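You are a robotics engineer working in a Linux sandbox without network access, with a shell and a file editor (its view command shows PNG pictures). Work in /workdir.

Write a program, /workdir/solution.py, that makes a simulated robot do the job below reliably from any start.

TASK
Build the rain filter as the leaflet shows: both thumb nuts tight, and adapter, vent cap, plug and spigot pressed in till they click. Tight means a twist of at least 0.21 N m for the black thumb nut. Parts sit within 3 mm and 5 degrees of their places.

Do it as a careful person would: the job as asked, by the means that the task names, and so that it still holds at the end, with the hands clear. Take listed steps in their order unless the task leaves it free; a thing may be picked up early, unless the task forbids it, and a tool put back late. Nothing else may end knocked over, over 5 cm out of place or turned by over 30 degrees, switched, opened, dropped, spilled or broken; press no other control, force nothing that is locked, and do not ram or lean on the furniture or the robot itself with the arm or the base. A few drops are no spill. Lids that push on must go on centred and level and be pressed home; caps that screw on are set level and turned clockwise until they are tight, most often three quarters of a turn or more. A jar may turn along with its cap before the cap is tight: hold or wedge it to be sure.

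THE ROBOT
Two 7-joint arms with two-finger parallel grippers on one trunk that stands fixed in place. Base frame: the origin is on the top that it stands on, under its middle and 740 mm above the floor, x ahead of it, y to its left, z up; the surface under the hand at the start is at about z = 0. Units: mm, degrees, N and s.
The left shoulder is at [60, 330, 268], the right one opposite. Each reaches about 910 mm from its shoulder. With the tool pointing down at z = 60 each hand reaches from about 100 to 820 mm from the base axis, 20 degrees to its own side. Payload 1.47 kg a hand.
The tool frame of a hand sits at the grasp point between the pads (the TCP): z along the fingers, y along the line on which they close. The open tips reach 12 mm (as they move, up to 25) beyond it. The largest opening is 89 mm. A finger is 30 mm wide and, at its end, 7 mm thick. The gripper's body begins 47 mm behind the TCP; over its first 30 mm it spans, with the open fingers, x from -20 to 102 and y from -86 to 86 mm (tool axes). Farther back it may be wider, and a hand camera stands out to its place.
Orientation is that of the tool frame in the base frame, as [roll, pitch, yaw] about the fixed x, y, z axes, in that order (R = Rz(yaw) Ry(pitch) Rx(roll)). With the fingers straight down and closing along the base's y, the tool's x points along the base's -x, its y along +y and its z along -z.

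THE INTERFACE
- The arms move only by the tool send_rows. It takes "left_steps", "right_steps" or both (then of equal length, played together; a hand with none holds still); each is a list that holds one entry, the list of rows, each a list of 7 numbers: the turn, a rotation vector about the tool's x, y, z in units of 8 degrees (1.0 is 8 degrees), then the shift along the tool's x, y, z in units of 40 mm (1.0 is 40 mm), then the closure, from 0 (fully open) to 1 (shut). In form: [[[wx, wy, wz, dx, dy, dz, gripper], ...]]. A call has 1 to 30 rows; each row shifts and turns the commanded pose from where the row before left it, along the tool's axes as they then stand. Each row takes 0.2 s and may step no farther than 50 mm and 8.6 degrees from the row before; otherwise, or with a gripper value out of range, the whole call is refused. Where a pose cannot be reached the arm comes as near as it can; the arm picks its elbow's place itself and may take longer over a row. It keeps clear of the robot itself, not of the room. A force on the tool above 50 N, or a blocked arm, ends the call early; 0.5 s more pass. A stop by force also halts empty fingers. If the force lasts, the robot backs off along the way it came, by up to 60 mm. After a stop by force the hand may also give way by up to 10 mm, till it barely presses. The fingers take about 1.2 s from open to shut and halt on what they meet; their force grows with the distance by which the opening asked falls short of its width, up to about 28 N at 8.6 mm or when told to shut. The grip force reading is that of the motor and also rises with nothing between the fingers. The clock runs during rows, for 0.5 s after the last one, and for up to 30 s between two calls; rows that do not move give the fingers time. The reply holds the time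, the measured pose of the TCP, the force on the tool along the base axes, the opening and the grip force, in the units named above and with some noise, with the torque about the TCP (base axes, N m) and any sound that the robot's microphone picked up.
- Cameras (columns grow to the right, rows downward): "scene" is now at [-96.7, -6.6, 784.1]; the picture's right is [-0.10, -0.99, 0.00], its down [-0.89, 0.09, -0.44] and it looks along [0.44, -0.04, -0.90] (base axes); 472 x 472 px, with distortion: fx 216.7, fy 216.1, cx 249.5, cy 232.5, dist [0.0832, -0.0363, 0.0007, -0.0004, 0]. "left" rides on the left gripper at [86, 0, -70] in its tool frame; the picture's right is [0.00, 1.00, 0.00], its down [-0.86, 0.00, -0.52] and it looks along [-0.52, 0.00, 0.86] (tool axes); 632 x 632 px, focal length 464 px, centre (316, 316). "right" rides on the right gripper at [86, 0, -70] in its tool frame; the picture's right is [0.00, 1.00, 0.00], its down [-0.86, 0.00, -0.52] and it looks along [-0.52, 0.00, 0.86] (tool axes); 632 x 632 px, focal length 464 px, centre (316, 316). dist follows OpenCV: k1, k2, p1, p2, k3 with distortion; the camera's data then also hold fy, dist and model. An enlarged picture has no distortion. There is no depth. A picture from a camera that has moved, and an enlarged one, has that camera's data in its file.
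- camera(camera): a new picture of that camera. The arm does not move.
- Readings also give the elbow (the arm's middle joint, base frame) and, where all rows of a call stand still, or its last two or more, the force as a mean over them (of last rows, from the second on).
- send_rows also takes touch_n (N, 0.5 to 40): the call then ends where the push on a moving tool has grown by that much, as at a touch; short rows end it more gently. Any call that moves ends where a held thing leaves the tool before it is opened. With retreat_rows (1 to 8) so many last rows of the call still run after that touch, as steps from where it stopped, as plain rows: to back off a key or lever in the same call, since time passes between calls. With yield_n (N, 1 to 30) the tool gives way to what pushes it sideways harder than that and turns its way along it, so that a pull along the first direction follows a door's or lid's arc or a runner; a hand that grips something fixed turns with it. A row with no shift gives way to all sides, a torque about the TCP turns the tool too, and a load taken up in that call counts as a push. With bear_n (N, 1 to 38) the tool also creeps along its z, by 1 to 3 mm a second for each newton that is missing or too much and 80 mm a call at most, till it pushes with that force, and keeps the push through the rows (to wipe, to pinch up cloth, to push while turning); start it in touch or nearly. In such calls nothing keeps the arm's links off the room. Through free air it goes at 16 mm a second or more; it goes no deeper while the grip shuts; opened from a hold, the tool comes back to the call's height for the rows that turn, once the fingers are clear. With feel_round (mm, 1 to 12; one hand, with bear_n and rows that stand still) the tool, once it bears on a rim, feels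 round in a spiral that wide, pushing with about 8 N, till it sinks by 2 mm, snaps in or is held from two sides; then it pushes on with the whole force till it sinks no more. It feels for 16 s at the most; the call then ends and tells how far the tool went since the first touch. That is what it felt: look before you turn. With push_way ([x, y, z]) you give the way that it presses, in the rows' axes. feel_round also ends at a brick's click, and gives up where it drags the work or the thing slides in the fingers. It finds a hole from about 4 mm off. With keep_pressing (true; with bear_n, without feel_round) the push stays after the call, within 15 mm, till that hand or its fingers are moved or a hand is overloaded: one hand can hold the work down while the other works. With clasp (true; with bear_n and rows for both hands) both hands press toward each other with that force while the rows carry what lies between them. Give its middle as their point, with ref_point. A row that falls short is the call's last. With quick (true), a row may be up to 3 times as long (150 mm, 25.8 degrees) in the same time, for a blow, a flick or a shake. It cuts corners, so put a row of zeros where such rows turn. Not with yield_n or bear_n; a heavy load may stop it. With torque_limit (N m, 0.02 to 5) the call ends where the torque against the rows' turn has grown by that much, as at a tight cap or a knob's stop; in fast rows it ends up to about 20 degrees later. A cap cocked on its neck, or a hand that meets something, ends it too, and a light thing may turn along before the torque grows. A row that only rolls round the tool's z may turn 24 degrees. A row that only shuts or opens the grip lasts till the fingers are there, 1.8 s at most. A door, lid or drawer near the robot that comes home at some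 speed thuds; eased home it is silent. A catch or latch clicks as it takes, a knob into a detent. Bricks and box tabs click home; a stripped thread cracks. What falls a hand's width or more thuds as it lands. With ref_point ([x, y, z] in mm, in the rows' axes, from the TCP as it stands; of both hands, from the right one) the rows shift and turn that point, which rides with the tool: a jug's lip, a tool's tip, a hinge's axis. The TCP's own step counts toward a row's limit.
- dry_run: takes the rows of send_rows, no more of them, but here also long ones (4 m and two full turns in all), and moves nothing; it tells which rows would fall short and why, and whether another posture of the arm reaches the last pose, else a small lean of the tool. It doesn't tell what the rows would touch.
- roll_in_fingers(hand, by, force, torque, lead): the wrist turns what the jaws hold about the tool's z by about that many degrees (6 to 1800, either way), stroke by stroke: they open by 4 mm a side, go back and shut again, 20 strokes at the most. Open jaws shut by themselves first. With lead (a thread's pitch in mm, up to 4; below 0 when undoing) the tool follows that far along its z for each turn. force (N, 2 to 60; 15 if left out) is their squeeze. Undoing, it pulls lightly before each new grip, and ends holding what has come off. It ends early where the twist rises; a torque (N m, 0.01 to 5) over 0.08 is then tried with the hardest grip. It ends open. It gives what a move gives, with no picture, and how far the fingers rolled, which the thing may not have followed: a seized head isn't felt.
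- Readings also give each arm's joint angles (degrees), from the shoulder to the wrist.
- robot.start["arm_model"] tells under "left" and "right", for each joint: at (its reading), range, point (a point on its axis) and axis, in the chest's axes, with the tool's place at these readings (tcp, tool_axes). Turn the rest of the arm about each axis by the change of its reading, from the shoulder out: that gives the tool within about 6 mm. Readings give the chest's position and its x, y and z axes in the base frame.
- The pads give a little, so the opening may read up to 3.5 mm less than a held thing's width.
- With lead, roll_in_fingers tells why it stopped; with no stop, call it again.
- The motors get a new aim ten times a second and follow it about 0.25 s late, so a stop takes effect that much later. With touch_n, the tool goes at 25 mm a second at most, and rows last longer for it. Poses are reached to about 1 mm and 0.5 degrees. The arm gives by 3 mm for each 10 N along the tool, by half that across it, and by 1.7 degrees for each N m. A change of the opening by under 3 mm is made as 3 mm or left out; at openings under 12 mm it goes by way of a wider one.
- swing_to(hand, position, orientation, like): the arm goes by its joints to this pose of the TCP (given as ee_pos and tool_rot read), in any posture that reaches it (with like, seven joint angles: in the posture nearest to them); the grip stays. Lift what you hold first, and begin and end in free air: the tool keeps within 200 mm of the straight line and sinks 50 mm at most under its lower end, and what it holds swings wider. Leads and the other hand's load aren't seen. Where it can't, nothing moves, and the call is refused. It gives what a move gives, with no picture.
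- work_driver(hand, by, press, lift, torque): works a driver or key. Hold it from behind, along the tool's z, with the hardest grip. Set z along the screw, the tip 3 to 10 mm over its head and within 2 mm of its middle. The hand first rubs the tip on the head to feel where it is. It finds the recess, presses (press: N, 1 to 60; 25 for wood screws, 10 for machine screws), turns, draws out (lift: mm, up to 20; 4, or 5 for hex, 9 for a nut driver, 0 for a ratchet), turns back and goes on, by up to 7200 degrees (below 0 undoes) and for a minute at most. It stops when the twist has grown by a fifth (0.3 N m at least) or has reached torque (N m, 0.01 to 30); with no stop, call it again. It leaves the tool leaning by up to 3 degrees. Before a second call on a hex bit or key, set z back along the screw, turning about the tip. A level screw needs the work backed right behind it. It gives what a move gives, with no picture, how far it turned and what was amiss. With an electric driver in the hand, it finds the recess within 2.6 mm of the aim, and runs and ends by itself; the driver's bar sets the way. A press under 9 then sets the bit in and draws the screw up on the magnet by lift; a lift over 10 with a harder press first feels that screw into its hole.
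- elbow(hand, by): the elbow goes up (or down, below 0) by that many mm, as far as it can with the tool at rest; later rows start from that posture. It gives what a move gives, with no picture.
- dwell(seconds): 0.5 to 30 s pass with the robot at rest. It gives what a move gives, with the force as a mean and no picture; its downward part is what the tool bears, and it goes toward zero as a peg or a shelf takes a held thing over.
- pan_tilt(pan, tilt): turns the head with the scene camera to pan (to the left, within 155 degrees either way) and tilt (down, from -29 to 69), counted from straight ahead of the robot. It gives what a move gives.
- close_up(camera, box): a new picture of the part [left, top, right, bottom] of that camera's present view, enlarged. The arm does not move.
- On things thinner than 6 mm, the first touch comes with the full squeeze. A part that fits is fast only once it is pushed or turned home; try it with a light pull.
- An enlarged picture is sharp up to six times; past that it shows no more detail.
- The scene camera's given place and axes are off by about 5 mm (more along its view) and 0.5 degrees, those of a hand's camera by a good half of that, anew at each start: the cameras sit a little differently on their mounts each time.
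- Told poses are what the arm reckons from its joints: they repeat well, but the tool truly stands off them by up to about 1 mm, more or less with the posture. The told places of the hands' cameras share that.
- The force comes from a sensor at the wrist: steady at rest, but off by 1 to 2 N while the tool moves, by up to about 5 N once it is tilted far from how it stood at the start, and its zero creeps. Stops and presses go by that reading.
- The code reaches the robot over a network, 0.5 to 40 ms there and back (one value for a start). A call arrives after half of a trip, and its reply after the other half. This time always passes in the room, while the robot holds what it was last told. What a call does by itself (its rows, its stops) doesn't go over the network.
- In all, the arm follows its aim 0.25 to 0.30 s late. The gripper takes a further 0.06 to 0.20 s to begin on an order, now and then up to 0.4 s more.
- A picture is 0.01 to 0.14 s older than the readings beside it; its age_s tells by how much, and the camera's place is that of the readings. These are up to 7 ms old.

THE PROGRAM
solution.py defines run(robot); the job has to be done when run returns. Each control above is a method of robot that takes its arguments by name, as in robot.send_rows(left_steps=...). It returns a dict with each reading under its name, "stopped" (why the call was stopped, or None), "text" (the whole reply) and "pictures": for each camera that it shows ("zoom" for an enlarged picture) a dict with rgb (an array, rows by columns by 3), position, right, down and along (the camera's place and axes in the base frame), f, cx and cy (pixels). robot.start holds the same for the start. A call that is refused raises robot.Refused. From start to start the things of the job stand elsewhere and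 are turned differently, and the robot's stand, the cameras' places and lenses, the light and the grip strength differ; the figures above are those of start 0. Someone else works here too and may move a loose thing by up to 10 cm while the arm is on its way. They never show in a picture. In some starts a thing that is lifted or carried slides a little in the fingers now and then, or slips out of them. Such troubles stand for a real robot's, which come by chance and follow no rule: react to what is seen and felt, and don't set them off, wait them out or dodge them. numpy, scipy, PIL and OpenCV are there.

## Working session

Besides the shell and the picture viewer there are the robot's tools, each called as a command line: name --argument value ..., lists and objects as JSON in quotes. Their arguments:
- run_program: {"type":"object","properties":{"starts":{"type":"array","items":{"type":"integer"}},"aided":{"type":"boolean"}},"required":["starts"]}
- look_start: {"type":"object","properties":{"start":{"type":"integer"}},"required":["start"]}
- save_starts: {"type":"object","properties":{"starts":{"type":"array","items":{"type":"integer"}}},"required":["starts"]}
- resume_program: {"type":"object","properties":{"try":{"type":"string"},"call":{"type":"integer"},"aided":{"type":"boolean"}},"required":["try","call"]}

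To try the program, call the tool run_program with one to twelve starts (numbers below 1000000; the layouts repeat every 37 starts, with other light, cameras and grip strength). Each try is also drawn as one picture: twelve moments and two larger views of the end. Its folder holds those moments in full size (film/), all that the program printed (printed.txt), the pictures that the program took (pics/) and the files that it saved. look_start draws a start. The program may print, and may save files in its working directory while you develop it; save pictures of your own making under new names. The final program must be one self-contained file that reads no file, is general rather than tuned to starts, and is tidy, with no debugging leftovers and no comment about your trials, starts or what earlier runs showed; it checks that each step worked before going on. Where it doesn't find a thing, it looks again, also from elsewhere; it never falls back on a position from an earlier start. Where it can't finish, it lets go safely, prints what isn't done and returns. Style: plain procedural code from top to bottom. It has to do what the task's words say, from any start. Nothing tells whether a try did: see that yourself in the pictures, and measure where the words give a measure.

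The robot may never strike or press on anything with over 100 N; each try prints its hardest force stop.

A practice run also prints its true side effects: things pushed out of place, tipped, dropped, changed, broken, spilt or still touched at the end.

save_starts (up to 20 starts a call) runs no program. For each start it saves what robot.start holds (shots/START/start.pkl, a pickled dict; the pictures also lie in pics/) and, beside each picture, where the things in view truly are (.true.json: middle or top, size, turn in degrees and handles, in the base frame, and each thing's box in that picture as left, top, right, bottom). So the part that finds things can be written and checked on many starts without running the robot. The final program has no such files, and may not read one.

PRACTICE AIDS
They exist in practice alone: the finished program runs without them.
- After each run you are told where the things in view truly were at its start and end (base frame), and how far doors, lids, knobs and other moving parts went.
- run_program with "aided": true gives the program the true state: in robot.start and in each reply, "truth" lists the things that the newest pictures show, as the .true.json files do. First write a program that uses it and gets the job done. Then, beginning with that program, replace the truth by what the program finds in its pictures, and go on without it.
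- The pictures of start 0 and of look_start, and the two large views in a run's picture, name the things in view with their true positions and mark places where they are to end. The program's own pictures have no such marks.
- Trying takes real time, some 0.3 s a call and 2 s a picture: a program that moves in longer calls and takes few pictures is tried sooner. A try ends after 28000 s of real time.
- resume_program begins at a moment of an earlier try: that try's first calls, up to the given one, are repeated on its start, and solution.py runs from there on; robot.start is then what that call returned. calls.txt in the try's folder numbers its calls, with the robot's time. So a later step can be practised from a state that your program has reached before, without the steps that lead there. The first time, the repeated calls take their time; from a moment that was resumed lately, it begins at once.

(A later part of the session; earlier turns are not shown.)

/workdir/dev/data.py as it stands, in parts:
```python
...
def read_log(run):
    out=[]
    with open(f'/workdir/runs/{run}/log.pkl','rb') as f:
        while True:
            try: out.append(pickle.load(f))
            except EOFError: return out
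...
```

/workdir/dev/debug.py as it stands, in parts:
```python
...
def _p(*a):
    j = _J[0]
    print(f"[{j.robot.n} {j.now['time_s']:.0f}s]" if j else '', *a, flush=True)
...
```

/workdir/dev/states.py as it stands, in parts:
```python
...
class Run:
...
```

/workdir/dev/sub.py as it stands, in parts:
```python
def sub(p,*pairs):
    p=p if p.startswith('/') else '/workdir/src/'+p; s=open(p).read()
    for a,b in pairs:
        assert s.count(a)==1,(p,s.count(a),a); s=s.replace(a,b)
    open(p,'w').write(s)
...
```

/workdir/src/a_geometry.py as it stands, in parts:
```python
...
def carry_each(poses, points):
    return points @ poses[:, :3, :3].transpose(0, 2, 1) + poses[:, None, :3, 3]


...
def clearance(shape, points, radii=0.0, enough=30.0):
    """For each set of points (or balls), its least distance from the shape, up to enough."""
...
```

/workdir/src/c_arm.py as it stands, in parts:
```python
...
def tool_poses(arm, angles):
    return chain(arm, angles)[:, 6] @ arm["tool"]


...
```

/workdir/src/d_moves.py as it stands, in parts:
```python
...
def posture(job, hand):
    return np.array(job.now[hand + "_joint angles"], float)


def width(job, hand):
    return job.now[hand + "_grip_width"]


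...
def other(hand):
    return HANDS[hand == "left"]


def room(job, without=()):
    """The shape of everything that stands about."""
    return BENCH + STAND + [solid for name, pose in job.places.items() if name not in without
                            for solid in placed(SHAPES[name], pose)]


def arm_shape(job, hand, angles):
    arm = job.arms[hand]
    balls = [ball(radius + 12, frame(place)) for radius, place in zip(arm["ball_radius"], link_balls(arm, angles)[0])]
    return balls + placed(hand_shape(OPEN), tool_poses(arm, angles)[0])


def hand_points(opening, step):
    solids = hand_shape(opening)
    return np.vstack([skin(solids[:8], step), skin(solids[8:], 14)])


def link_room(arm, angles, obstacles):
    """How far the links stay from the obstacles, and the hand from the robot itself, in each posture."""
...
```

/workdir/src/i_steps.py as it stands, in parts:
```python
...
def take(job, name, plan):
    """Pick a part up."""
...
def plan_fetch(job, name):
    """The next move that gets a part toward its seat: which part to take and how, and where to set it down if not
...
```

```bash
cd /workdir; cat src/h_looking.py; cat dev/debug.py dev/logger.py dev/truth.py dev/states.py dev/calls.py dev/lib.py dev/data.py
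```

```text
# ---------------------------------------------------------------- looking about

def camera_pose(shot):
    return frame(shot["position"], np.transpose([shot["right"], shot["down"], shot["along"]]))


def snap(job):
    return call(job, "camera", camera=job.working)["pictures"][job.working]


def look(job):
    """A picture by the working hand's camera."""
    hand = job.working
    links = [ball(radius, frame(place)) for side, arm in job.arms.items()
             for link, radius, place in zip(arm["ball_link"], arm["ball_radius"], link_balls(arm, posture(job, side))[0]) if link < 4]
    return picture_from(snap(job), tool(job, hand) @ job.mounts[hand], placed(finger_shape(width(job, hand)), tool(job, hand)) + links)


def calibrate(job):
    """Correct the working camera's place on its hand by where the finger tips show at three openings."""
    hand, sights = job.working, []
    for opening in (15, 50, OPEN):
        set_grip(job, opening)
        sights.append((picture_from(snap(job), job.mounts[hand], []), pad_shape(width(job, hand)), finger_shape(width(job, hand))[1::4]))
    pose, share = fit(sights, frame(), (3, 3, 4, 0.3, 0.3, 0.3), 36)
    if share > 0.35:
        job.mounts[hand] = inverse(pose) @ job.mounts[hand]
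        job.calibrated.add(hand)


def view(job, target, far, hands=HANDS, tilt=0.0, bearing=0.0):
    """Bring a camera to look at a point, from above or tilted toward a bearing if it can; give its picture in a list."""
    wanted = (turn(z=bearing) @ turn(y=tilt))[:3, 2]
    ways = [turn()] + [spin @ turn(y=lean) for lean in (15, 30, 45) for spin in spins(8)]
    aims = np.array([frame(target) @ way @ spin @ turn(x=180) @ shift(z=-far) for way in ways for spin in spins(8)])
    options = []
    for hand in hands:
        poses = aims @ inverse(job.mounts[hand] @ turn(x=10))
        obstacles = room(job) + arm_shape(job, other(hand), PARKED)
        angles, costs = reach(job, hand, poses, obstacles)
        costs += (np.degrees(np.arccos(np.clip(-aims[:, :3, 2] @ wanted, -1, 1))) / 12) ** 2 + (hand != job.working) * 2
        costs += np.abs((angles - posture(job, hand)) * JOINT_WEIGHT).max(1) / 40
        costs[clearance(obstacles, carry_each(poses, hand_points(OPEN, 10))) < 20] = np.inf
        options += [(costs[k], hand, angles[k]) for k in np.argsort(costs)[:3] if np.isfinite(costs[k])]
    for cost, hand, angles in sorted(options, key=lambda option: option[0]):
        try:
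            work_with(job, hand)
            travel(job, hand, angles)
        except Trouble as trouble:
            print("trying another view:", trouble)
            continue
        if hand not in job.calibrated:
            calibrate(job)
        set_grip(job, OPEN)
        return [look(job)]
    return []


def view_bench(job, tilt=0.0, bearing=0.0):
    """Pictures of the bench all round the housing."""
    spots = [(x * way, y, 0) for y, way in ((210, 1), (-50, -1), (-320, 1)) for x in (195, 0, -195)]
    return [picture for spot in spots
            for picture in view(job, carry(job.places["housing"] @ shift(35), spot), 400, tilt=tilt, bearing=bearing)]


def survey(job):
    """Find the housing, what stands round it and the parts."""
    job.places["anything"], pictures = frame(), []
    for ahead in (330, 430, 230):
        for hand, side in (("right", -1), ("left", 1)):
            for y in (450, 150):
                pictures += view(job, (ahead, side * y, 0), 560, [hand])
        if "housing" in job.places or find_fixture(job, "housing", pictures, shift(290), (120, 600)):
            if all(name in job.places or find_fixture(job, name, pictures, job.places["housing"] @ middle, reach)
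                   for name, (middle, reach) in SURROUNDINGS.items()):
                break
    else:
        raise Trouble("the housing and the things round it were not found")
    del job.places["anything"]
    job.places.update(stand=shift(z=-STAND_TOP) @ job.places["lid"], neighbours=job.places["housing"])
    pictures = view_bench(job)
    for name in COLOURS:
        if name != "lid":
            find_part(job, name, pictures)


def search(job, name):
    """Look for a part where it was last, then from all sides of that place, then all over the bench."""
    near, pictures = job.last_seen.get(name), []
    for tilt, bearing in [(0, 0), (30, 180), (30, 60), (30, -60)] if near is not None else []:
        pictures += view(job, near * (1, 1, 0), 330, tilt=tilt, bearing=bearing)
        if len(pictures) > 1 and find_part(job, name, pictures):
            return
    for tilt, bearing in ((0, 0), (30, 90), (30, -90)):
        if find_part(job, name, view_bench(job, tilt, bearing)):
            return
    raise Trouble("it is nowhere to be seen")

import time as _time, copy as _copy, os as _os, traceback as _tb
np.set_printoptions(precision=1, suppress=True, linewidth=160)
_J = [None]
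def _p(*a):
    j = _J[0]
    print(f"[{j.robot.n} {j.now['time_s']:.0f}s]" if j else '', *a, flush=True)
def _true(job, name, near):
    best = None
    for t in job.robot.truth:
        if TRUE.get(t['name']) == (name if name not in NUTS else 'first nut'):
            d = np.linalg.norm(np.array(t['centre']) - near)
            if best is None or d < best[0]: best = (d, t)
def _err(job, name, pose):
    if name not in MID: return ''
    c = carry(pose, [0, 0, MID[name]]); t = _true(job, name, c)
    if not t: return f'at {c}'
    return f"at {c} err {c - np.array(t['centre'])} tilt {np.degrees(np.arccos(np.clip(pose[2,2],-1,1))):.0f}/{t['tilt']:.0f}"
def _wrap(fname, after=None, before=None):
    f = globals()[fname]
    def g(*a, **k):
        if hasattr(a[0], 'robot'): _J[0] = a[0]
        if before: before(*a, **k)
        t = _time.process_time()
        try: r = f(*a, **k)
        except Trouble as e:
            _p(f'  !! {fname}: {e}'); raise
        if after: after(r, _time.process_time() - t, *a, **k)
        return r
    globals()[fname] = g
def _dump(job, tag):
    d = {k: v for k, v in vars(job).items() if k not in ('robot',)}
    d['now'] = {k: v for k, v in job.now.items() if k != 'pictures'}
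    _pickle.dump((job.robot.n, tag, d), _states); _states.flush()
_states = open('states.pkl', 'wb')
_wrap('find_part', lambda r, t, job, name, pics: _p(f'  find {name} n={len(pics)} {job.score:.2f} {t:.1f}s', _err(job, name, job.places[name]) if r else 'NONE'))
_wrap('find_fixture', lambda r, t, job, name, *a: _p(f'  fixture {name} {job.score:.2f} {t:.1f}s', (job.places[name][:3, 3], round(heading(job.places[name][:3, 0]), 1)) if r else 'NONE'))
_wrap('calibrate', lambda r, t, job: _p('  calibrated', job.working, job.working in job.calibrated, job.mounts[job.working][:3, 3]))
_wrap('mount', None, lambda job, name: (_p('== MOUNT', name), _dump(job, name)))
_wrap('look', None, lambda job: _dump(job, 'look'))
_wrap('plan_fetch', lambda r, t, job, name: _p(f'  plan {r[0]} {r[1].take.hand} lean {r[1].grip.lean} span {r[1].grip.span} open {r[1].take.opening:.0f} cost {r[1].cost:.1f} staged {r[2] is not None} {t:.1f}s'))
_wrap('take', lambda r, t, job, name, plan: _p(f'  took w={width(job, job.working)}', _err(job, name, tool(job, job.working) @ job.held.pose)))
_wrap('check_hold', lambda r, t, job, pic: _p(f'  hold {job.score}', _err(job, job.held.name, tool(job, job.working) @ job.held.pose)))
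_wrap('check_housing', lambda r, t, job, pic: _p(f'  housing {job.score:.2f}', job.places['housing'][:3, 3], f"{heading(job.places['housing'][:3, 0]):.2f}"))
_wrap('feel_toward', lambda r, t, job, *a, **k: _p(f'  feel short {r:.1f} F', force(job, job.working), job.now.get('heard') or ''))
_wrap('check_seat', lambda r, t, job, name, *a: _p('  seat', np.round(job.score, 2), _err(job, name, job.places[name])))
_wrap('push_home', lambda r, t, job, way, unl, far: _p(f'  PUSH clicked {job.clicked} F', force(job, job.working) - unl, job.now['stopped'] or ''))
_wrap('put'); _wrap('press'); _wrap('screw'); _wrap('search', None, lambda job, name: _p('  search', name))
_run = run
def run(robot):
    try: _run(Logged(robot))
    except Exception: print(_tb.format_exc()); raise
    _p('END')

import pickle as _pickle
class Logged:
    def __init__(s,robot):
        s._r=robot; s.start=robot.start; s.Refused=robot.Refused; s.n=0; s.f=open('log.pkl','wb'); s.truth=robot.start.get('truth',[])
        s.put('start',{},robot.start)
    def put(s,name,a,r):
        _pickle.dump((s.n,name,a,{k:v for k,v in r.items() if k!='pictures'}),s.f); s.f.flush()
    def __getattr__(s,name):
        def f(**a):
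            s.n+=1
            try: r=getattr(s._r,name)(**a)
            except s._r.Refused as e: s.put(name,a,{'refused':str(e)}); raise
            s.put(name,a,r); s.truth=r.get('truth',s.truth); return r
        return f
TRUE={'weir plate':'weir plate','coarse screen':'coarse screen','fine screen':'fine screen','leaf basket':'basket','float ball':'ball','filter lid':'lid',
 'downspout adapter':'adapter','vent cap':'vent cap','drain plug':'plug','hose spigot':'spigot','filter leaflet':'leaflet','black thumb nut':'first nut'}
MID={'basket':36,'ball':0,'lid':13.5,'adapter':21.5,'vent cap':9.5,'plug':4.5,'spigot':14,'first nut':8,'second nut':8,'weir plate':36,'coarse screen':36,'fine screen':36}
def true_places(things):
    P={}
    for t in things:
        n=TRUE.get(t['name'])
        if not n: continue
        if n=='first nut' and n in P: n='second nut'
        c=np.array(t['centre'],float)
        if n=='leaflet': P[n]=shift(c[0],c[1])@turn(z=t['yaw']+90)@shift(-96.5); continue
        R=turn(z=t['yaw'])@turn(x=t['tilt'])@turn(z=90)
        if n=='ball': R=np.eye(4)
        P[n]=frame(c)@R@shift(z=-MID[n])
        if t['tilt']==0 and n not in('ball',): P[n][2,3]=t['foot_top_z'][0]
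    return P
def true_fixtures(P):
    H=shift(260,round(P['lid'][1,3]))
    return {'housing':H,'stand':H@shift(130),'rack':H@shift(105,260),'board':H@shift(45,-268),'neighbours':H}
def goals(H):
    L=H@shift(z=RIM)
    G={'basket':(H@shift(0,BASKET_Y,FLOOR),-85*UP),'ball':(H@shift(0,BALL_Y,50.5),-75*UP)}
    for n,y in SLOTS.items(): G[n]=(H@shift(0,y,FLOOR),-85*UP)
    G['lid']=(L,-35*UP)
    G['first nut']=(L@shift(0,STUD_Y,3),-35*UP); G['second nut']=(L@shift(0,-STUD_Y,3),-35*UP)
    G['adapter']=(L@shift(0,BASKET_Y,3),-35*UP); G['vent cap']=(L@shift(0,BALL_Y,3),-35*UP)
    for n,p in PORTS.items(): G[n]=(H@p,np.array([25.,0,0]))
    return G
exec(open('/workdir/dev/data.py').read())
np.set_printoptions(precision=1,suppress=True,linewidth=170)
def read_states(run):
    out={}
    with open(f'/workdir/runs/{run}/states.pkl','rb') as f:
        while True:
            try: n,tag,d=pickle.load(f)
            except EOFError: return out
            out[(n+1) if tag=='look' else (n,tag)]=SimpleNamespace(**d)
class Run:
    def __init__(s,run):
        s.run=run; s.states=read_states(run); s.log=read_log(run)
        fs=sorted(f for f in glob.glob(f'/workdir/runs/{run}/pics/*.png') if not os.path.basename(f).startswith('000'))
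        s.files=dict(zip([n for n,name,a,r in s.log if name=='camera'],fs)); s.truth={n:r.get('truth',[]) for n,name,a,r in s.log}
    def at(s,n):
        job=s.states[n]; shot=shot_of(s.files[n])
        job.robot=SimpleNamespace(camera=lambda camera:{'pictures':{camera:shot}},truth=s.truth[n])
        p=look(job); p.shot=shot; return job,p
def true_of(job,name,near=None):
    c=[t for t in job.robot.truth if TRUE.get(t['name'])==(name if name not in NUTS else 'first nut')]
    return min(c,key=lambda t:np.linalg.norm(np.array(t['centre'])-(0 if near is None else near))) if c else None
import sys,pickle,numpy as np
np.set_printoptions(precision=1,suppress=True,linewidth=200)
run,a,b=sys.argv[1],int(sys.argv[2]),int(sys.argv[3]); who=sys.argv[4] if len(sys.argv)>4 else None
import glob
run=glob.glob(f'/workdir/runs/{run}')[0]
h='right'
with open(run+'/log.pkl','rb') as f:
    while True:
        try: n,name,arg,r=pickle.load(f)
        except EOFError: break
        h=arg.get('hand') or ('left' if 'left_steps' in arg else 'right' if 'right_steps' in arg else h)
        if a<=n<=b:
            T=[(t['centre'],round(t['tilt']),round(t['yaw'])) for t in r.get('truth',[]) if who and who in t['name']]
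            if name=='camera': print(n,'camera',*T); continue
            if 'refused' in r: print(n,name,r); continue
            rows=np.array(arg[h+'_steps'][0]) if name=='send_rows' else None
            d=f"{len(rows)}r {rows[:,:3].sum(0)*8} {rows[:,3:6].sum(0)*40} g{88.8*(1-rows[-1,6]):.0f}" if rows is not None else name
            o={k:v for k,v in arg.items() if 'steps' not in k and k not in('hand','position','orientation','like','push_way')}
            print(n,f"{r['time_s']:.0f}",h[0],d,o or '','|',np.array(r[h+'_ee_pos']),'F',np.array(r.get(h+'_mean force',r[h+'_force'])),'T',r[h+'_ft_torque'],'w',r[h+'_grip_width'],r[h+'_grasp_force'],r.get('heard') or '',(r['stopped'] or '')[:110],*T)
import glob, pickle, json, sys, time
exec(''.join(open(f).read() for f in sorted(glob.glob('/workdir/src/*.py'))))
exec(open('/workdir/dev/truth.py').read())
def start_of(k): return pickle.load(open(f'/workdir/shots/{k}/start.pkl','rb'))
def truth_of(k):
    out=[]
    for c in('scene','left','right'):
        for t in json.load(open(f'/workdir/shots/{k}/pics/000_{c}.true.json'))['things']:
            if not any(o['name']==t['name'] and o['centre']==t['centre'] for o in out): out.append(t)
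    return out
exec(open('/workdir/dev/lib.py').read())
from PIL import Image
import os
def read_log(run):
    out=[]
    with open(f'/workdir/runs/{run}/log.pkl','rb') as f:
        while True:
            try: out.append(pickle.load(f))
            except EOFError: return out
def shot_of(f):
    j=json.load(open(f[:-4]+'.json')); j['rgb']=np.array(Image.open(f).convert('RGB')); return j
def pose_of(r,h): return frame(r[h+'_ee_pos'],Rotation.from_euler('xyz',r[h+'_tool_rot'],degrees=True).as_matrix())
NOM=frame((86,0,-70),turn(y=-31)[:3,:3]@turn(z=90)[:3,:3])
def load_run(run):
    log=read_log(run); fs=sorted(f for f in glob.glob(f'/workdir/runs/{run}/pics/*.png') if not os.path.basename(f).startswith('000'))
    st=log[0][3]; told={h:inverse(pose_of(st,h))@camera_pose(json.load(open(f'/workdir/runs/{run}/pics/000_{h}.json'))) for h in HANDS}
    shots=[];now=st;T={}
    for n,name,a,r in log:
        for t in r.get('truth',[]): T.setdefault((t['name'],tuple(np.round(np.array(t['centre'])/8))if 'nut' in t['name'] else 0),t)
        if name=='camera':
            f=fs[len(shots)]; h=a['camera']; s=shot_of(f); s.update(file=f,hand=h,opening=now[h+'_grip_width'],tool=pose_of(now,h),ctool=camera_pose(s)@inverse(NOM),truth=r.get('truth'),n=n,now=now); shots.append(s)
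        elif 'time_s' in r and 'left_ee_pos' in r: now=r
    return SimpleNamespace(start=st,told=told,shots=shots,things=list(T.values()),log=log,run=run)
def pic_of(s,mount):
    p=picture_from(s,s['tool'],mount,s['opening']); p.shot=s; return p
def draw(p,shapes,hiders=[],step=2,k=1,gam=0.7,crop=None):
    im=cv2.resize((255*(p.shot['rgb']/255.)**gam).astype(np.uint8),None,fx=k,fy=k,interpolation=cv2.INTER_CUBIC)
    for i,sh in enumerate(shapes):
        P,t=visible_outline(p,sh,hiders,step)
        for u,v in (project(p,P)+0.5)*k-0.5: cv2.circle(im,(int(round(u)),int(round(v))),1 if k>2 else 0,[(255,0,255),(0,255,255),(255,255,0)][i%3],-1)
    return im
def save(ims,cols,f='/workdir/v/a.png',sz=None):
    if sz: ims=[cv2.resize(i,(sz,sz),interpolation=cv2.INTER_AREA if i.shape[0]>sz else cv2.INTER_CUBIC) for i in ims]
    ims=ims+[ims[0]*0]*(-len(ims)%cols)
    Image.fromarray(np.vstack([np.hstack(ims[i:i+cols]) for i in range(0,len(ims),cols)])).save(f)
SURVEYS=[f'014_start{k}' for k in(3,7,14,16,19,25,27,29,31,34,4,13)]
def fingers_of(p): return placed(finger_shape(p.opening),p.tool)
def pic_of(s,mount,arms=None):
    rob=[]
    if arms:
        for h in HANDS: rob+=[ball(r,frame(p)) for r,p,l in zip(arms[h]['ball_radius'],link_balls(arms[h],s['now'][h+'_joint angles'])[0],arms[h]['ball_link']) if l<4]
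    p=picture_from(s,s['tool']@mount,placed(finger_shape(s['opening']),s['tool'])+rob); p.shot=s; p.tool=s['tool']; p.opening=s['opening']; return p
def err(n,a,b):
    c=np.array([0,0,MID.get(n,0)]); d=carry(a,c)-carry(b,c); t=np.degrees(np.arccos(np.clip(a[:3,2]@b[:3,2],-1,1)))
    y=heading((inverse(b)@a)[:3,0]); y=(y+90)%180-90 if n in('adapter',*SLOTS,'lid','housing','leaflet') else 0
    return f'd={np.round(d,1)} tilt={0 if n=="ball" else t:.0f} yaw={y:.1f}'
```

```bash
cd /workdir; cat src/i_steps.py
```

```text
# ---------------------------------------------------------------- taking and placing a part

NUT_PITCH, NUT_TRAVEL = 1.25, 7.5
BALL_DROP, STANDOFF = 19.0, 7.0
# In the leaflet's order: what takes the part, its pose there at the first touch, how deep it goes in, from how far it comes.
SEATS = {
    "basket": ("housing", shift(0, BASKET_Y, FLOOR), 14, 85),
    "ball": ("housing", shift(0, BALL_Y, FLOOR + 18 + BALL_DROP), 8, 70),
    **{name: ("housing", shift(0, y, FLOOR), RIM - FLOOR, 100) for name, y in SLOTS.items()},
    "lid": ("housing", shift(z=RIM), 20, 45),
    **{name: ("housing", shift(0, side * STUD_Y, RIM + 5 + NUT_TRAVEL), 7, 35) for name, side in zip(NUTS, (1, -1))},
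    "adapter": ("lid", shift(0, BASKET_Y, 8.3), 14, 35),
    "vent cap": ("lid", shift(0, BALL_Y, 7.3), 10, 35),
    **{name: ("housing", port @ shift(z=1.8), 12, 25) for name, port in PORTS.items()},
}


def seat_of(job, name):
    anchor, pose, depth, lead = SEATS[name]
    pose = job.places[anchor] @ pose
    return SimpleNamespace(pose=pose, way=-pose[:3, 2], depth=depth, lead=lead, seat=True)


def change(name, before, after):
    """How far a part's middle has moved between two poses, and by how many degrees it has turned."""
    return (np.linalg.norm(carry(after, MIDDLES[name]) - carry(before, MIDDLES[name])),
            np.linalg.norm(turn_of(inverse(before) @ after)) * (name != "ball"))


def approach(job, option):
    """Bring a hand, opened as far as needed, to where it hovers before a pose."""
    work_with(job, option.hand)
    if width(job, option.hand) > option.opening + 3:
        set_grip(job, option.opening)
    travel(job, option.hand, option.backed)
    job.way_back, job.tried = option.pose @ shift(z=-HOVER), option.pose
    set_grip(job, option.opening)


def withdraw(job):
    """Back the hand straight out of its work."""
    job.way_back = tool(job, job.working) @ shift(z=-HOVER)
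    glide(job, job.way_back)


def forget(job, name, place):
    job.places.pop(name, None)
    job.last_seen[name] = place


def check_place(job, name, pictures):
    """Look again at a part that is about to be taken; it has to be about where it was."""
    before = job.places[name]
    if not best_pictures(job, name, pictures, before):
        return
    if not find_part(job, name, pictures):
        job.misses[name].append(before[:3, 3])
        forget(job, name, before[:3, 3])
        raise Trouble("it is not where it was")
    moved, turned = change(name, before, job.places[name])
    if moved > 5 or turned > 8:
        raise Trouble("it lies otherwise than it seemed to")


def holding(job):
    return abs(width(job, job.working) - job.held.span) < 3.5


def take(job, name, plan):
    """Pick a part up."""
    hand, grip, pictures = plan.take.hand, plan.grip, []
    approach(job, plan.take)
    job.places[name] = plan.take.pose @ inverse(grip.pose)
    for back in (HOVER, 25):
        glide(job, job.places[name] @ grip.pose @ shift(z=-back), 0.7)
        pictures.append(look(job))
        check_place(job, name, pictures)
    aim = job.places[name] @ grip.pose
    glide(job, aim @ shift(z=-25), 0.4)
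    if feel_toward(job, aim) > 3.5:
        raise Trouble("the fingers met something on the way to it")
    set_grip(job, grip.span - 9)
    if abs(width(job, hand) - grip.span) > 3.5:
        set_grip(job, plan.take.opening)
        raise Trouble("the fingers did not close on it")
    at = tool(job, hand)
    centred = at @ frame((inverse(at) @ aim)[:3, 3] * (1, 0, 1)) @ inverse(grip.pose)
    ahead = unit(np.cross(at[:3, 1], UP))
    axes = np.transpose([ahead, at[:3, 1], np.cross(ahead, at[:3, 1])])
    pose, score = match(job, name, [look(job)], centred, (1.5, 0.1, 0.3, 0.1, 1.5, 0.1), axes)
    pose = pose if score > LIKELY else centred
    job.held = SimpleNamespace(name=name, span=grip.span, pose=inverse(at) @ pose, home=pose, tries=0)
    forget(job, name, at[:3, 3])
    job.way_back = shift(z=LIFT) @ at
    glide(job, job.way_back)


def check_hold(job, picture):
    """See whether the held part has slid in the fingers, and note where it now sits."""
    held, at = job.held, tool(job, job.working)
    if not holding(job):
        raise Trouble("it has left the fingers")
    before = at @ held.pose
    pose, score = match(job, held.name, [picture], before, (0.15, 0.1, 0.15, 0.1, 0.3, 0.1), at[:3, :3])
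    starts = [before]
    if score < SURE:
        pad = at @ shift(z=tip_reach(held.span) - 8)
        starts += [shift(z=-down) @ pad @ turn(y=lean) @ inverse(pad) @ before for down in (0, 4, 8) for lean in (-20, -10, 0, 10, 20)]
    for start in starts:
        slid, slid_score = match(job, held.name, [picture], start, (2, 0.1, 2, 0.1, 5, 0.1), at[:3, :3])
        if slid_score - 0.06 > score:
            pose, score = slid, slid_score - 0.06
    held.pose = inverse(at) @ pose
    moved, turned = change(held.name, before, pose)
    job.score = np.round([score, moved, turned], 2)
    if moved > 3 or turned > 4:
        raise Trouble("it has slid in the fingers")


def check_housing(job, picture):
    """Correct where the housing stands, with all that is in it, by a close picture; give the correction."""
    names = ["housing", *job.seated]
    near = frame(picture.eye[:3, 3] + picture.eye[:3, 2] * 150)
    shape = [solid for name in names for solid in placed(SHAPES[name], inverse(near) @ job.places[name])]
    pose, share = fit([(picture, shape, hiders(job, picture, *names))], near, (1.2, 1.2, 0.6, 0.1, 0.1, 0.25), 12)
    job.score = share
    correction = pose @ inverse(near) if share > 0.25 else frame()
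    job.places.update({name: correction @ job.places[name] for name in names})
    return correction


def insert(job, goal, end):
    """Move the held part slowly to where it rests, with the tool at end; where it meets a rim, feel for the way in."""
    name, deep = job.held.name, max(3.5, goal.depth / 5)
    for side in (0, 1.2, -1.2, 2.4, -2.4, 3.6, -3.6) if name in SLOTS else ():
        aside = frame(goal.pose[:3, 0] * side) @ end
        glide(job, frame(-goal.way * (goal.depth + STANDOFF)) @ aside, 0.5)
        if feel_toward(job, frame(-goal.way * (goal.depth - 10)) @ aside, 3.0, 1.8) < 2:
            end = aside
            break
    beyond = 0 if name == "ball" and goal.seat else 4
    short = feel_toward(job, frame(goal.way * beyond) @ end) - beyond
    if short > deep and goal.seat and name not in SLOTS and holding(job):
        send(job, [STILL] * 3, bear_n=8, feel_round=3, push_way=(tool(job, job.working)[:3, :3].T @ goal.way).tolist())
        short = (end - tool(job, job.working))[:3, 3] @ goal.way
    return short < deep


def put(job, goal):
    """Bring the held part to a goal, push it home there if it can click, and let go."""
    held, hand = job.held, job.working
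    held.tries += 1
    option = plan_put(job, hand, held.name, held_grip(job), goal)
    if not option:
        raise Trouble("this grip does not suit its place")
    place = option.pose @ held.pose
    travel(job, hand, option.lifted)
    job.way_back = frame(-goal.way * goal.lead) @ option.pose
    for back in (goal.lead, goal.depth + STANDOFF):
        glide(job, frame(-goal.way * back) @ place @ inverse(held.pose), 0.7)
        picture = look(job)
        check_hold(job, picture)
        if goal.seat:
            place = check_housing(job, picture) @ place
    end, job.tried = place @ inverse(held.pose), option.pose
    glide(job, frame(-goal.way * (goal.depth + STANDOFF)) @ end, 0.4)
    unloaded = force_at_rest(job)
    arrived, pushed = insert(job, goal, end), goal.seat and held.name in PRESSES
    if arrived and pushed:
        push_home(job, goal.way, unloaded, 8.0 if held.name == "spigot" else 4.0)
    ease(job, unloaded - goal.way * 3 * pushed)
    if not holding(job):
        raise Trouble("it has left the fingers")
    if not (job.clicked and pushed or arrived and not (pushed and held.name == "spigot")):
        raise Trouble("it does not go in")
    set_grip(job, option.opening)
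    job.held, job.places[held.name] = None, shift(z=-BALL_DROP * (held.name == "ball" and goal.seat)) @ place
    job.seated += [held.name] if goal.seat else []
    withdraw(job)


def held_grip(job):
    return SimpleNamespace(pose=inverse(job.held.pose), span=job.held.span)


def resting_goal(name, pose):
    depth = 25 if name in SLOTS else 8
    return SimpleNamespace(pose=pose, way=-UP, depth=depth, lead=depth + 30, seat=False)


def free_places(job, name):
    """Goals on the bench, with room round them and not far from the housing, where a part can be set down."""
    spots = carry(job.places["housing"], [(x, y, 0) for x in range(-160, 241, 20) for y in range(-400, 361, 20)])
    spots = spots[distance(room(job, without=[name])[len(BENCH):], spots + 10 * UP) > np.ptp(SKINS[name], axis=0).max() / 2 + 35]
    chosen = []
    for spot in sorted(spots, key=lambda spot: np.linalg.norm(spot - (330, 0, 0))):
        if all(np.linalg.norm(spot - earlier) > 90 for earlier in chosen):
            chosen.append(spot)
    return [resting_goal(name, frame(spot) @ rest) for rests in RESTS[name] if name not in SLOTS
            for spot in chosen[:4] for rest in rests[::max(len(rests) // 3, 1)]]


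def plan_fetch(job, name):
    """The next move that gets a part toward its seat: which part to take and how, and where to set it down if not
    in the seat. It may first have to lie better, or a neighbour may have to go."""
    seat = seat_of(job, name)
    if plan := plan_move(job, name, takes_of(job, name, job.places[name]), seat):
        return name, plan, None
    takes = list(takes_of(job, name, job.places[name]))
    for goal in free_places(job, name):
        if (plan := plan_move(job, name, takes, goal)) and plan_move(job, name, takes_of(job, name, goal.pose), seat):
            return name, plan, goal
    gaps = {near: clearance(placed(SHAPES[near], job.places[near]), carry(job.places[name], SKINS[name]), enough=50)
            for near in SEATS if near in job.places and near not in (name, "lid", *job.seated)}
    for near in sorted((near for near in gaps if gaps[near] < 50), key=gaps.get):
        takes = list(takes_of(job, near, job.places[near]))
        for goal in free_places(job, near):
            if plan := plan_move(job, near, takes, goal):
                return near, plan, goal
    forget(job, name, job.places[name][:3, 3])
    raise Trouble("no hand can take it")


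def fetch(job, name):
    """Get a part into a hand, in a grip that suits its seat."""
    for attempt in range(4):
        if name not in job.places:
            search(job, name)
        part, plan, better_place = plan_fetch(job, name)
        take(job, part, plan)
        if not better_place:
            return
        put(job, better_place)
    raise Trouble("no grip suits its place")


def set_down(job):
    """Put the held part back where it was, or on a free place of the bench."""
    name = job.held.name
    for goal in [resting_goal(name, job.held.home)] + free_places(job, name):
        if plan_put(job, job.working, name, held_grip(job), goal):
            return put(job, goal)
    raise Trouble("there is no place to set it down")


def check_seat(job, name):
    """See that a part sits in its seat; in doubt, look from other sides too."""
    for bearing in (None, 180, 60):
        seat = job.places[name]
        for picture in [look(job)] if bearing is None else view(job, seat[:3, 3], 260, tilt=20, bearing=bearing):
            seat = check_housing(job, picture) @ seat
            pose, score = match(job, name, [picture], seat, (1, 1, 1, 1, 1, 1))
            moved, turned = change(name, seat, pose)
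            job.score = score, moved, turned
            if score > 0.25 and moved < 2.5 and turned < 4:
                job.places[name] = pose if name == "lid" else seat
                return
    job.seated.remove(name)
    forget(job, name, seat[:3, 3])
    raise Trouble("it does not sit in its place")


# ---------------------------------------------------------------- pressing and screwing

def presses_at(height, opening, leans, spin=0.0, upright=0.0):
    """Ways to set the finger tips, or their leading edges, 5 mm off a part's face at this height."""
    return [SimpleNamespace(span=opening, cost=abs(abs(lean) - upright) / 10,
                            pose=shift(z=height + 5) @ turn(z=spin) @ turn(x=180) @ turn(y=lean) @ shift(14.5 * np.sign(lean), 0, -tip_reach(opening)))
            for lean in leans]


PRESSES = {"adapter": presses_at(23, 42, (0,), 90),
           "vent cap": presses_at(18.6, 0, both_ways(0, 20, 40)),
           "plug": presses_at(22, 0, both_ways(40, 55, 70, 82), upright=70),
           "spigot": presses_at(22, 16, both_ways(55, 70, 82), upright=70)}


def hover_over(job, name, option, grip):
    """Bring a hand close before a seated part, corrected by a picture; give the tool's pose for the grip."""
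    job.places[name] = option.pose @ inverse(grip.pose)
    approach(job, option)
    glide(job, job.places[name] @ grip.pose @ shift(z=-30), 0.7)
    check_housing(job, look(job))
    ready = job.places[name] @ grip.pose
    glide(job, ready @ shift(z=-30), 0.4)
    if feel_toward(job, ready) > 2:
        raise Trouble("the fingers met something on the way to it")
    return ready


def press(job, name):
    """Press a part home with the finger tips, till it clicks."""
    way = seat_of(job, name).way
    ready = hover_over(job, name, *plan_reach(job, name, job.places[name], PRESSES[name], (0.0,), -3 * way))
    unloaded = force_at_rest(job)
    feel_toward(job, frame(way * 9) @ ready)
    push_home(job, way, unloaded, 5.0)
    ease(job, unloaded)
    glide(job, ready)
    withdraw(job)
    if not job.clicked:
        raise Trouble("it did not click")


NUT_GRIP, NUT_FREE, TIGHT = 20.0, 38.0, 0.26


def roll_rows(angle, down=0.0, step=23.9):
    count = int(abs(angle) / step) + 1
    return [[0, 0, angle / count, 0, 0, down / count]] * count


def roll_range(job, option):
    """The widest range of clockwise wrist angles through which the hand can roll freely at an option."""
    arm, rolls = job.arms[option.hand], np.arange(-120, 121, 10)
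    angles = np.c_[np.tile(option.angles[:6], (len(rolls), 1)), rolls * arm["clockwise"]]
    obstacles = room(job, without=NUTS) + arm_shape(job, other(option.hand), PARKED)
    free = (link_room(arm, angles, obstacles) > 5) & (clearance(obstacles, carry_each(tool_poses(arm, angles), skin(hand_shape(OPEN)[8:], 14))) > 5)
    runs = ndimage.label(free)[0]
    if not free.any():
        raise Trouble("the hand has no room to turn it")
    widest = rolls[runs == np.bincount(runs[free]).argmax()]
    return widest[0], widest[-1]


def screw(job, name):
    """Run a thumb nut down its stud, stroke by stroke, and tighten it."""
    option, grip = plan_reach(job, name, job.places[name], grips_at(10, 29.4, (0,), (4,)), (NUT_FREE - 29.4,), 10 * UP)
    hand, (first, last) = option.hand, roll_range(job, option)
    hover_over(job, name, option, grip)
    lowest = (seat_of(job, name).pose @ shift(z=-NUT_TRAVEL) @ grip.pose)[2, 3]

    def wrist():
        return posture(job, hand)[6] * job.arms[hand]["clockwise"]

    def regrip(opening):
        if send(job, [[*STILL, NUT_FREE]] + roll_rows(first - wrist()) + [STILL, [*STILL, opening]]):
            raise Trouble("the hand was stopped: " + job.now["stopped"])

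    turned = 0.0
    while turned < 360 * (NUT_TRAVEL / NUT_PITCH + 3):
        regrip(NUT_GRIP)
        begin = wrist()
        down = min((last - begin) / 360 * NUT_PITCH, max(tool(job, hand)[2, 3] - lowest, 0))
        stopped = send(job, [[0, 0, 0, 0, 0, 0.8]] + roll_rows(last - begin, down), torque_limit=0.15)
        turned += wrist() - begin
        if stopped and turned > 360 * (NUT_TRAVEL / NUT_PITCH - 1.5):
            break
        send(job, [[0, 0, 0, 0, 0, -0.8, NUT_FREE]])
    firm = 0
    for attempt in range(4):
        regrip(0)
        twists = []
        while wrist() < last - 12 and sum(twist > TIGHT for twist in twists) < 4 and len(twists) < 14:
            send(job, roll_rows(8, step=3))
            twists.append(job.now[hand + "_ft_torque"][2])
        firm += max(twists, default=0) > TIGHT
        if firm == 2:
            break
    set_grip(job, NUT_FREE)
    withdraw(job)
    job.places[name] = job.places[name] @ shift(z=lowest - (job.places[name] @ grip.pose)[2, 3])
    if not firm:
        raise Trouble("it did not get tight")


# ---------------------------------------------------------------- the job

def recover(job):
    """After trouble, note a part that has left the fingers and bring the hand back to free air."""
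    hand = job.working
    job.failures += [job.tried] if job.tried is not None else []
    job.tried = None
    if job.held and not holding(job):
        forget(job, job.held.name, tool(job, hand)[:3, 3])
        job.held = None
    try:
        if not job.held and job.now[hand + "_grasp_force"] > 10 and width(job, hand) > 3:
            set_grip(job, width(job, hand) + 8)
        if job.way_back is not None:
            glide(job, job.way_back)
    except Trouble as trouble:
        print("backing off:", trouble)


def mount(job, name):
    """Put one part in its place and make it fast, trying again after trouble."""
    job.clicked = False
    for attempt in range(14):
        try:
            if name not in job.seated:
                if job.held and (job.held.name != name or job.held.tries > 3):
                    set_down(job)
                if not job.held:
                    fetch(job, name)
                put(job, seat_of(job, name))
            if name in PRESSES and job.clicked:
                return
            check_seat(job, name)
            if name in PRESSES:
                press(job, name)
            if name in NUTS:
                screw(job, name)
                check_seat(job, name)
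            return
        except Trouble as trouble:
            print(f"{name}: {trouble}")
            recover(job)
    raise Trouble(f"the {name} could not be fitted")


def let_go(job):
    """End with empty hands, clear of the filter."""
    try:
        if job.held:
            set_down(job)
        for hand in (job.working, other(job.working)):
            park(job, hand)
    except Trouble as trouble:
        print("clearing the hands:", trouble)


def run(robot):
    start = robot.start
    job = SimpleNamespace(robot=robot, now=start, arms={hand: describe_arm(start, hand) for hand in HANDS}, working="right",
                          openings=dict.fromkeys(HANDS, OPEN), mounts={}, calibrated=set(), places={}, held=None, seated=[],
                          clicked=False, way_back=None, tried=None, failures=[], last_seen={}, misses={name: [] for name in SEATS})
    for hand in HANDS:
        job.mounts[hand] = inverse(tool(job, hand)) @ camera_pose(start["pictures"][hand])
    to_do = list(SEATS)
    try:
        survey(job)
        while to_do:
            mount(job, to_do[0])
            to_do.pop(0)
    except Trouble as trouble:
        print("giving up:", trouble)
    let_go(job)
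    print("not done: " + ", ".join(to_do) if to_do else "the rain filter is built")
```

```bash
cd /workdir; cat dev/sub.py; python3 - <<'E'
exec(open('dev/sub.py').read())
sub('dev/debug.py',("""    print(f"[{j.robot.n} {j.now['time_s']:.0f}s]" if j else '', *a, flush=True)""","""    _print(f"[{j.robot.n} {j.now['time_s']:.0f}s]" if j else '', *a, flush=True, file=_dbg)
import builtins as _b
_print, _dbg = _b.print, open('debug.txt', 'w')
def print(*a):
    _p('>>', *a); _print(*a, flush=True)"""))
E
for k in 7 27 34; do echo ---- $k; grep -v "^$" runs/016_start$k/printed.txt | cut -c1-190 | awk '/MOUNT ball/{f=1} /MOUNT second/{g=1} {if((f&&'$k'!=34)||g)print}' | head -12; done
```

```text
def sub(p,*pairs):
    p=p if p.startswith('/') else '/workdir/src/'+p; s=open(p).read()
    for a,b in pairs:
        assert s.count(a)==1,(p,s.count(a),a); s=s.replace(a,b)
    open(p,'w').write(s)
def between(p,a,b,new):
    p=p if p.startswith('/') else '/workdir/src/'+p; s=open(p).read()
    i=s.index(a); j=s.index(b,i) if b else len(s); open(p,'w').write(s[:i]+new+s[j:])
---- 7
[113 166s] == MOUNT ball
[113 166s]   plan ball left lean 0 span 36 open 58 cost 4.0 staged False 1.5s
[118 177s]   !! take: no free way for the left arm
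ball: no free way for the left arm
[118 177s]   plan ball left lean 0 span 36 open 58 cost 3.2 staged False 0.8s
[118 177s]   !! take: no free way for the left arm
ball: no free way for the left arm
[118 177s]   plan ball left lean 0 span 36 open 58 cost 3.2 staged False 0.8s
[118 177s]   !! take: no free way for the left arm
ball: no free way for the left arm
[118 177s]   plan ball left lean 0 span 36 open 58 cost 3.2 staged False 0.8s
[118 177s]   !! take: no free way for the left arm
---- 27
[113 171s] == MOUNT ball
[113 171s]   plan ball left lean 0 span 36 open 58 cost 3.2 staged False 0.6s
[119 183s]   !! take: no free way for the left arm
ball: no free way for the left arm
[119 183s]   plan ball left lean 0 span 36 open 58 cost 2.4 staged False 0.6s
[120 189s]   !! take: no free way for the left arm
ball: no free way for the left arm
[120 189s]   plan ball left lean 0 span 36 open 58 cost 2.4 staged False 0.6s
[121 194s]   !! take: no free way for the left arm
ball: no free way for the left arm
[121 194s]   plan ball left lean 0 span 36 open 58 cost 2.4 staged False 0.6s
[122 199s]   !! take: no free way for the left arm
---- 34
[347 474s] == MOUNT second nut
[347 474s]   plan second nut right lean 0 span 29.4 open 51 cost 3.6 staged False 0.4s
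[350 481s]   !! take: no free way for the right arm
second nut: no free way for the right arm
[350 481s]   plan second nut right lean 0 span 29.4 open 51 cost 2.8 staged False 0.4s
[351 486s]   !! take: no free way for the right arm
second nut: no free way for the right arm
[351 486s]   plan second nut right lean 0 span 29.4 open 51 cost 2.8 staged False 0.4s
[352 491s]   !! take: no free way for the right arm
second nut: no free way for the right arm
[352 491s]   plan second nut right lean 0 span 29.4 open 51 cost 2.8 staged False 0.4s
[353 496s]   !! take: no free way for the right armTraceback (most recent call last):
  File "<stdin>", line 2, in <module>
  File "<string>", line 2, in sub
FileNotFoundError: [Errno 2] No such file or directory: '/workdir/src/dev/debug.py'
```

```bash
cd /workdir; for k in 3 16 25 33 0; do echo ---- $k; grep -n "refused\|no free way" runs/016_start$k/printed.txt | cut -c1-260 | head -6; done
```

```text
---- 3
199:[578 848s]   !! put: swing_to was refused: it found no way there; nothing moved
200:plug: swing_to was refused: it found no way there; nothing moved
201:[579 848s]   !! put: swing_to was refused: it found no way there; nothing moved
202:plug: swing_to was refused: it found no way there; nothing moved
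203:[580 848s]   !! put: swing_to was refused: it found no way there; nothing moved
204:plug: swing_to was refused: it found no way there; nothing moved
---- 16
184:[593 861s]   !! put: swing_to was refused: it found no way there; nothing moved
185:spigot: swing_to was refused: it found no way there; nothing moved
186:[594 861s]   !! put: swing_to was refused: it found no way there; nothing moved
187:spigot: swing_to was refused: it found no way there; nothing moved
188:[595 861s]   !! put: swing_to was refused: it found no way there; nothing moved
189:spigot: swing_to was refused: it found no way there; nothing moved
---- 25
170:[583 865s]   !! put: swing_to was refused: it found no way there; nothing moved
171:plug: swing_to was refused: it found no way there; nothing moved
172:[584 865s]   !! put: swing_to was refused: it found no way there; nothing moved
173:plug: swing_to was refused: it found no way there; nothing moved
174:[585 865s]   !! put: swing_to was refused: it found no way there; nothing moved
175:plug: swing_to was refused: it found no way there; nothing moved
---- 33
172:[559 836s]   !! put: swing_to was refused: it found no way there; nothing moved
173:plug: swing_to was refused: it found no way there; nothing moved
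174:[560 836s]   !! put: swing_to was refused: it found no way there; nothing moved
175:plug: swing_to was refused: it found no way there; nothing moved
176:[561 836s]   !! put: swing_to was refused: it found no way there; nothing moved
177:plug: swing_to was refused: it found no way there; nothing moved
---- 0
104:trying another view: swing_to was refused: it found no way there; nothing moved
113:trying another view: swing_to was refused: it found no way there; nothing moved
123:trying another view: swing_to was refused: it found no way there; nothing moved
133:trying another view: swing_to was refused: it found no way there; nothing moved
143:trying another view: swing_to was refused: it found no way there; nothing moved
153:trying another view: swing_to was refused: it found no way there; nothing moved
```

```bash
cd /workdir; python3 - <<'E'
exec(open('dev/sub.py').read())
sub('/workdir/dev/debug.py',("""    print(f"[{j.robot.n} {j.now['time_s']:.0f}s]" if j else '', *a, flush=True)""","""    _print(f"[{j.robot.n} {j.now['time_s']:.0f}s]" if j else '', *a, flush=True, file=_dbg)
import builtins as _b
_print, _dbg = _b.print, open('debug.txt', 'w')
def print(*a):
    _p('>>', *a); _print(*a, flush=True)"""))
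E
cat > dev/t20.py <<'E'
exec(open('/workdir/dev/states.py').read())
for run,n in (('016_start3',578),('016_start16',593),('016_start25',583),('016_start33',559)):
    log=read_log(run); print('==',run)
    for k,name,a,r in log[n-4:n+1]:
        h=a.get('hand') or ('left' if 'left_steps' in a else 'right')
        if name=='swing_to': print(k,name,h,np.array(a['position']),np.array(a['orientation']),'like',np.array(a['like']),'->',r.get('refused') or np.array(r[h+'_joint angles']))
        elif 'time_s' in r and name!='camera': print(k,name,h,np.array(r[h+'_ee_pos']),np.array(r[h+'_joint angles']))
log=read_log('016_start0')
for i,(k,name,a,r) in enumerate(log):
    if 'refused' in r:
        h=a['hand']; p=[x for x in log[:i] if h+'_ee_pos' in x[3]][-1][3]
        print(k,h,'from',np.array(p[h+'_ee_pos']),np.array(p[h+'_joint angles']),'to',np.array(a['position']),np.array(a['like'])); break
print(np.array(log[0][3]['arm_model']['left']['range']))
E
OMP_NUM_THREADS=1 python3 dev/t20.py
```

```text
== 016_start3
574 swing_to left [ 322.4 -119.3  309.2] [131.6  -3.6  13.7] like [ 54.5 -16.1   6.8 139.2  50.2  13.4  29. ] -> [ 55.6 -16.1   5.7 139.3  50.4  13.1  28.7]
575 swing_to left [449.9 119.2  70.3] [180.   30.5 120. ] like [ 28.1   5.4   1.5 145.2  80.5  15.   72.9] -> [ 21.7   5.4   8.  145.4  79.4  14.3  73.4]
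577 swing_to left [ 432.6 -226.9  210.8] [139.1  -9.9  -7.3] like [ 48.6  21.6   5.3 104.9  50.4  25.6   1. ] -> [ 48.1  21.5   5.9 105.   50.4  25.5   0.7]
578 swing_to left [ 291.9 -330.7   81.7] [-179.7   10.1  177.2] like [  74.2   53.3   -1.4   62.6   -9.5   60.8 -105.1] -> it found no way there; nothing moved
== 016_start16
589 send_rows left [488.9  61.2 101. ] [ 28.   21.7   2.2 109.1   5.2  57.8  28.5]
590 swing_to left [257.1 497.4 251.9] [-133.7   12.3   80.1] like [-24.8  -5.7   1.1 123.9 -16.7 106.4  53. ] -> [-23.6  -5.7   0.  123.8 -16.7 106.3  53. ]
591 swing_to left [144.7 547.8 157. ] [-125.2    1.3  140.7] like [-61.7   7.7   1.1 127.9  -7.5  98.8  82.2] -> [-61.1   7.6   0.5 128.   -7.4  98.8  82.1]
592 swing_to left [ 43.4 519.3  77.2] [-117.2  -18.1 -161.3] like [-98.7  21.    1.2 131.9   1.7  91.2 111.4] -> [-95.1  21.1  -2.3 132.    2.4  91.3 110.5]
593 swing_to left [130.  374.9  64.8] [-104.7    2.6 -170.1] like [-81.6  18.   -2.2 154.6  16.6  82.6  88.8] -> it found no way there; nothing moved
== 016_start25
579 swing_to right [ 442.9 -435.4  176.6] [-171.9    5.3  -93.2] like [-21.7 -14.6   3.1 143.   11.3  45.7  67.4] -> [-21.8 -14.5   3.2 142.9  11.2  45.7  67.5]
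580 swing_to right [ 433.9 -172.5  250.9] [-159.9   -1.3  -24.1] like [  9.6 -23.6   6.2 140.8  22.3  50.7  27. ] -> [  9.1 -23.7   6.5 140.8  22.6  50.7  26.5]
581 swing_to right [ 248.3 -146.4  124.9] [-169.4   11.6   78.1] like [ 38.4 -19.1   4.2 152.4   3.7  62.3 -37. ] -> [ 38.1 -19.    4.4 152.3   3.8  62.4 -37.2]
582 swing_to right [ 152.2 -247.9   81.7] [-135.1    0.2 -179.9] like [  67.3  -14.5    2.1  164.1  -14.9   73.9 -101. ] -> [  65.9  -14.6    3.6  164.1  -14.6   73.9 -101.6]
583 swing_to right [ 152.3 -276.1   53.4] [-135.1    0.2 -179.9] like [  63.1  -12.8    3.2  169.7  -17.9   66.3 -100.4] -> it found no way there; nothing moved
== 016_start33
555 swing_to right [ 429.8 -458.1  179.1] [-171.1    4.   -89.8] like [-25.5 -16.1   3.1 144.   11.1  45.9  60.4] -> [-25.4 -16.1   3.1 144.   11.2  46.   60.2]
556 swing_to right [ 436.2 -189.5  253.4] [-160.    -3.1  -21.9] like [  7.1 -24.6   6.2 141.2  22.3  51.2  22.2] -> [  6.9 -24.7   6.4 141.3  22.3  51.2  22.2]
557 swing_to right [ 251.4 -151.2  127.8] [-168.8   11.    79.4] like [ 37.2 -19.7   4.1 152.4   3.9  62.9 -39.6] -> [ 36.5 -19.7   4.8 152.4   4.   63.  -39.7]
558 swing_to right [ 152.  -246.1   84.3] [-135.1   -0.1  179.9] like [  67.3  -14.7    2.1  163.6  -14.5   74.6 -101.4] -> [  66.   -15.     3.4  163.7  -14.3   74.6 -101.8]
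559 swing_to right [ 152.  -274.4   55.9] [-135.1   -0.1  179.9] like [  63.2  -13.2    3.2  169.4  -17.3   67.1 -100.9] -> it found no way there; nothing moved
329 left from [243.6 320.4 337.6] [-21.1 -38.6  -5.3 134.7  20.7 111.4  -3.4] to [136.1 264.2 277.4] [  2.3 -72.8  -1.6 155.4  14.3 111.4 136.6]
[[-175.  175.]
 [-116.  118.]
 [-175.  175.]
 [  -3.  181.]
 [-175.  175.]
 [ -95.  178.]
 [-175.  175.]]
```

```bash
cd /workdir; cat >> dev/states.py <<'E'
def now_at(R,n):
    return [r for k,name,a,r in R.log if k<=n and 'left_ee_pos' in r and name!='camera'][-1]
def job_at(R,n):
    key=max((k for k in R.states if (k if isinstance(k,int) else k[0])<=n),key=lambda k:k if isinstance(k,int) else k[0]+0.5)
    job=R.states[key]; job.now=now_at(R,n); return job
E
cat > dev/t21.py <<'E'
exec(open('/workdir/dev/states.py').read())
for run,n,name in (('016_start7',118,'ball'),('016_start27',119,'ball'),('016_start34',350,'second nut')):
    R=Run(run); job=job_at(R,n); 
    part,plan,better=plan_fetch(job,name); h=plan.take.hand; job.working=h
    arm=job.arms[h]; print(run,h,'from',posture(job,h),'to',plan.take.backed,'other',posture(job,other(h)),job.places[name][:3,3],'w',width(job,h))
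    obstacles = room(job) + arm_shape(job, other(h), posture(job, other(h)))
    pts=hand_points(width(job,h),10)
    path=np.linspace(posture(job,h),plan.take.backed,21)
    print(' links',link_room(arm,path,obstacles)); print(' hand',clearance(obstacles, carry_each(tool_poses(arm, path), pts)))
    print(' tcp',tool_poses(arm,path[::4])[:,:3,3].round(0).tolist())
E
OMP_NUM_THREADS=1 python3 dev/t21.py
```

```text
016_start7 left from [-144.7  -19.9   -4.   109.8   -1.4   90.1    1.5] to [ 65.7  50.5  -4.5  76.9 -13.8  24.7  29.9] other [-145.   -20.3   -4.   110.3   -1.2   90.     1.1] [ 454.7 -367.4   17.9] w 58.1
 links [ 30.   30.   30.   30.   30.   30.   30.   30.   30.   30.   30.   30.   30.   24.6  -2.2  -6.   14.4 -16.2  21.8  30.   30. ]
 hand [ 30.   30.   30.   30.   30.   30.   30.   30.   30.   30.   30.   30.    7.1 -51.3 -82.1 -81.4 -71.7 -26.7  -1.3  -1.4  30. ]
 tcp [[-259.0, 515.0, 392.0], [-91.0, 778.0, 360.0], [284.0, 852.0, 311.0], [653.0, 600.0, 249.0], [742.0, 106.0, 173.0], [426.0, -339.0, 87.0]]
016_start27 left from [-144.7  -20.2   -3.9  110.2   -1.5   89.9    1.6] to [51.5 42.  -0.  78.2 -0.  59.8  6.4] other [-144.8  -20.3   -4.   110.2   -1.4   90.1    1.5] [ 462.4 -175.4   17.9] w 58.0
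 links [30.  30.  30.  30.  30.  30.  30.  30.  30.  30.  30.  30.  30.  30.  30.  30.  30.   5.9 15.4 30.  30. ]
 hand [ 30.   30.   30.   30.   30.   30.   30.   30.   30.   30.   30.   30.   30.   22.5 -16.2 -34.6 -33.7 -11.7  -1.1  30.   30. ]
 tcp [[-257.0, 515.0, 391.0], [-85.0, 743.0, 359.0], [241.0, 800.0, 313.0], [553.0, 600.0, 253.0], [658.0, 209.0, 180.0], [462.0, -175.0, 98.0]]
016_start34 right from [-143.9  -20.    -4.8  110.    -1.7   90.     1.5] to [ 62.9  56.   -0.   55.5  -0.   68.5 -12.1] other [-144.5  -20.2   -4.2  110.2   -1.4   89.8    1.7] [376.5 289.3  -0. ] w 51.9
 links [30.  30.  30.  30.  30.  30.  30.  30.  30.  30.  30.  30.  30.  27.   1.8 -1.4 18.8 19.7 30.  30.  30. ]
 hand [  30.    30.    30.    30.    30.    30.    30.    30.    30.    30.     3.1  -13.3  -30.9  -49.5  -69.1  -89.6 -105.7  -13.2   17.1   30.    30. ]
 tcp [[-259.0, -513.0, 391.0], [-73.0, -761.0, 369.0], [289.0, -809.0, 326.0], [618.0, -553.0, 262.0], [675.0, -98.0, 182.0], [376.0, 289.0, 89.0]]
```

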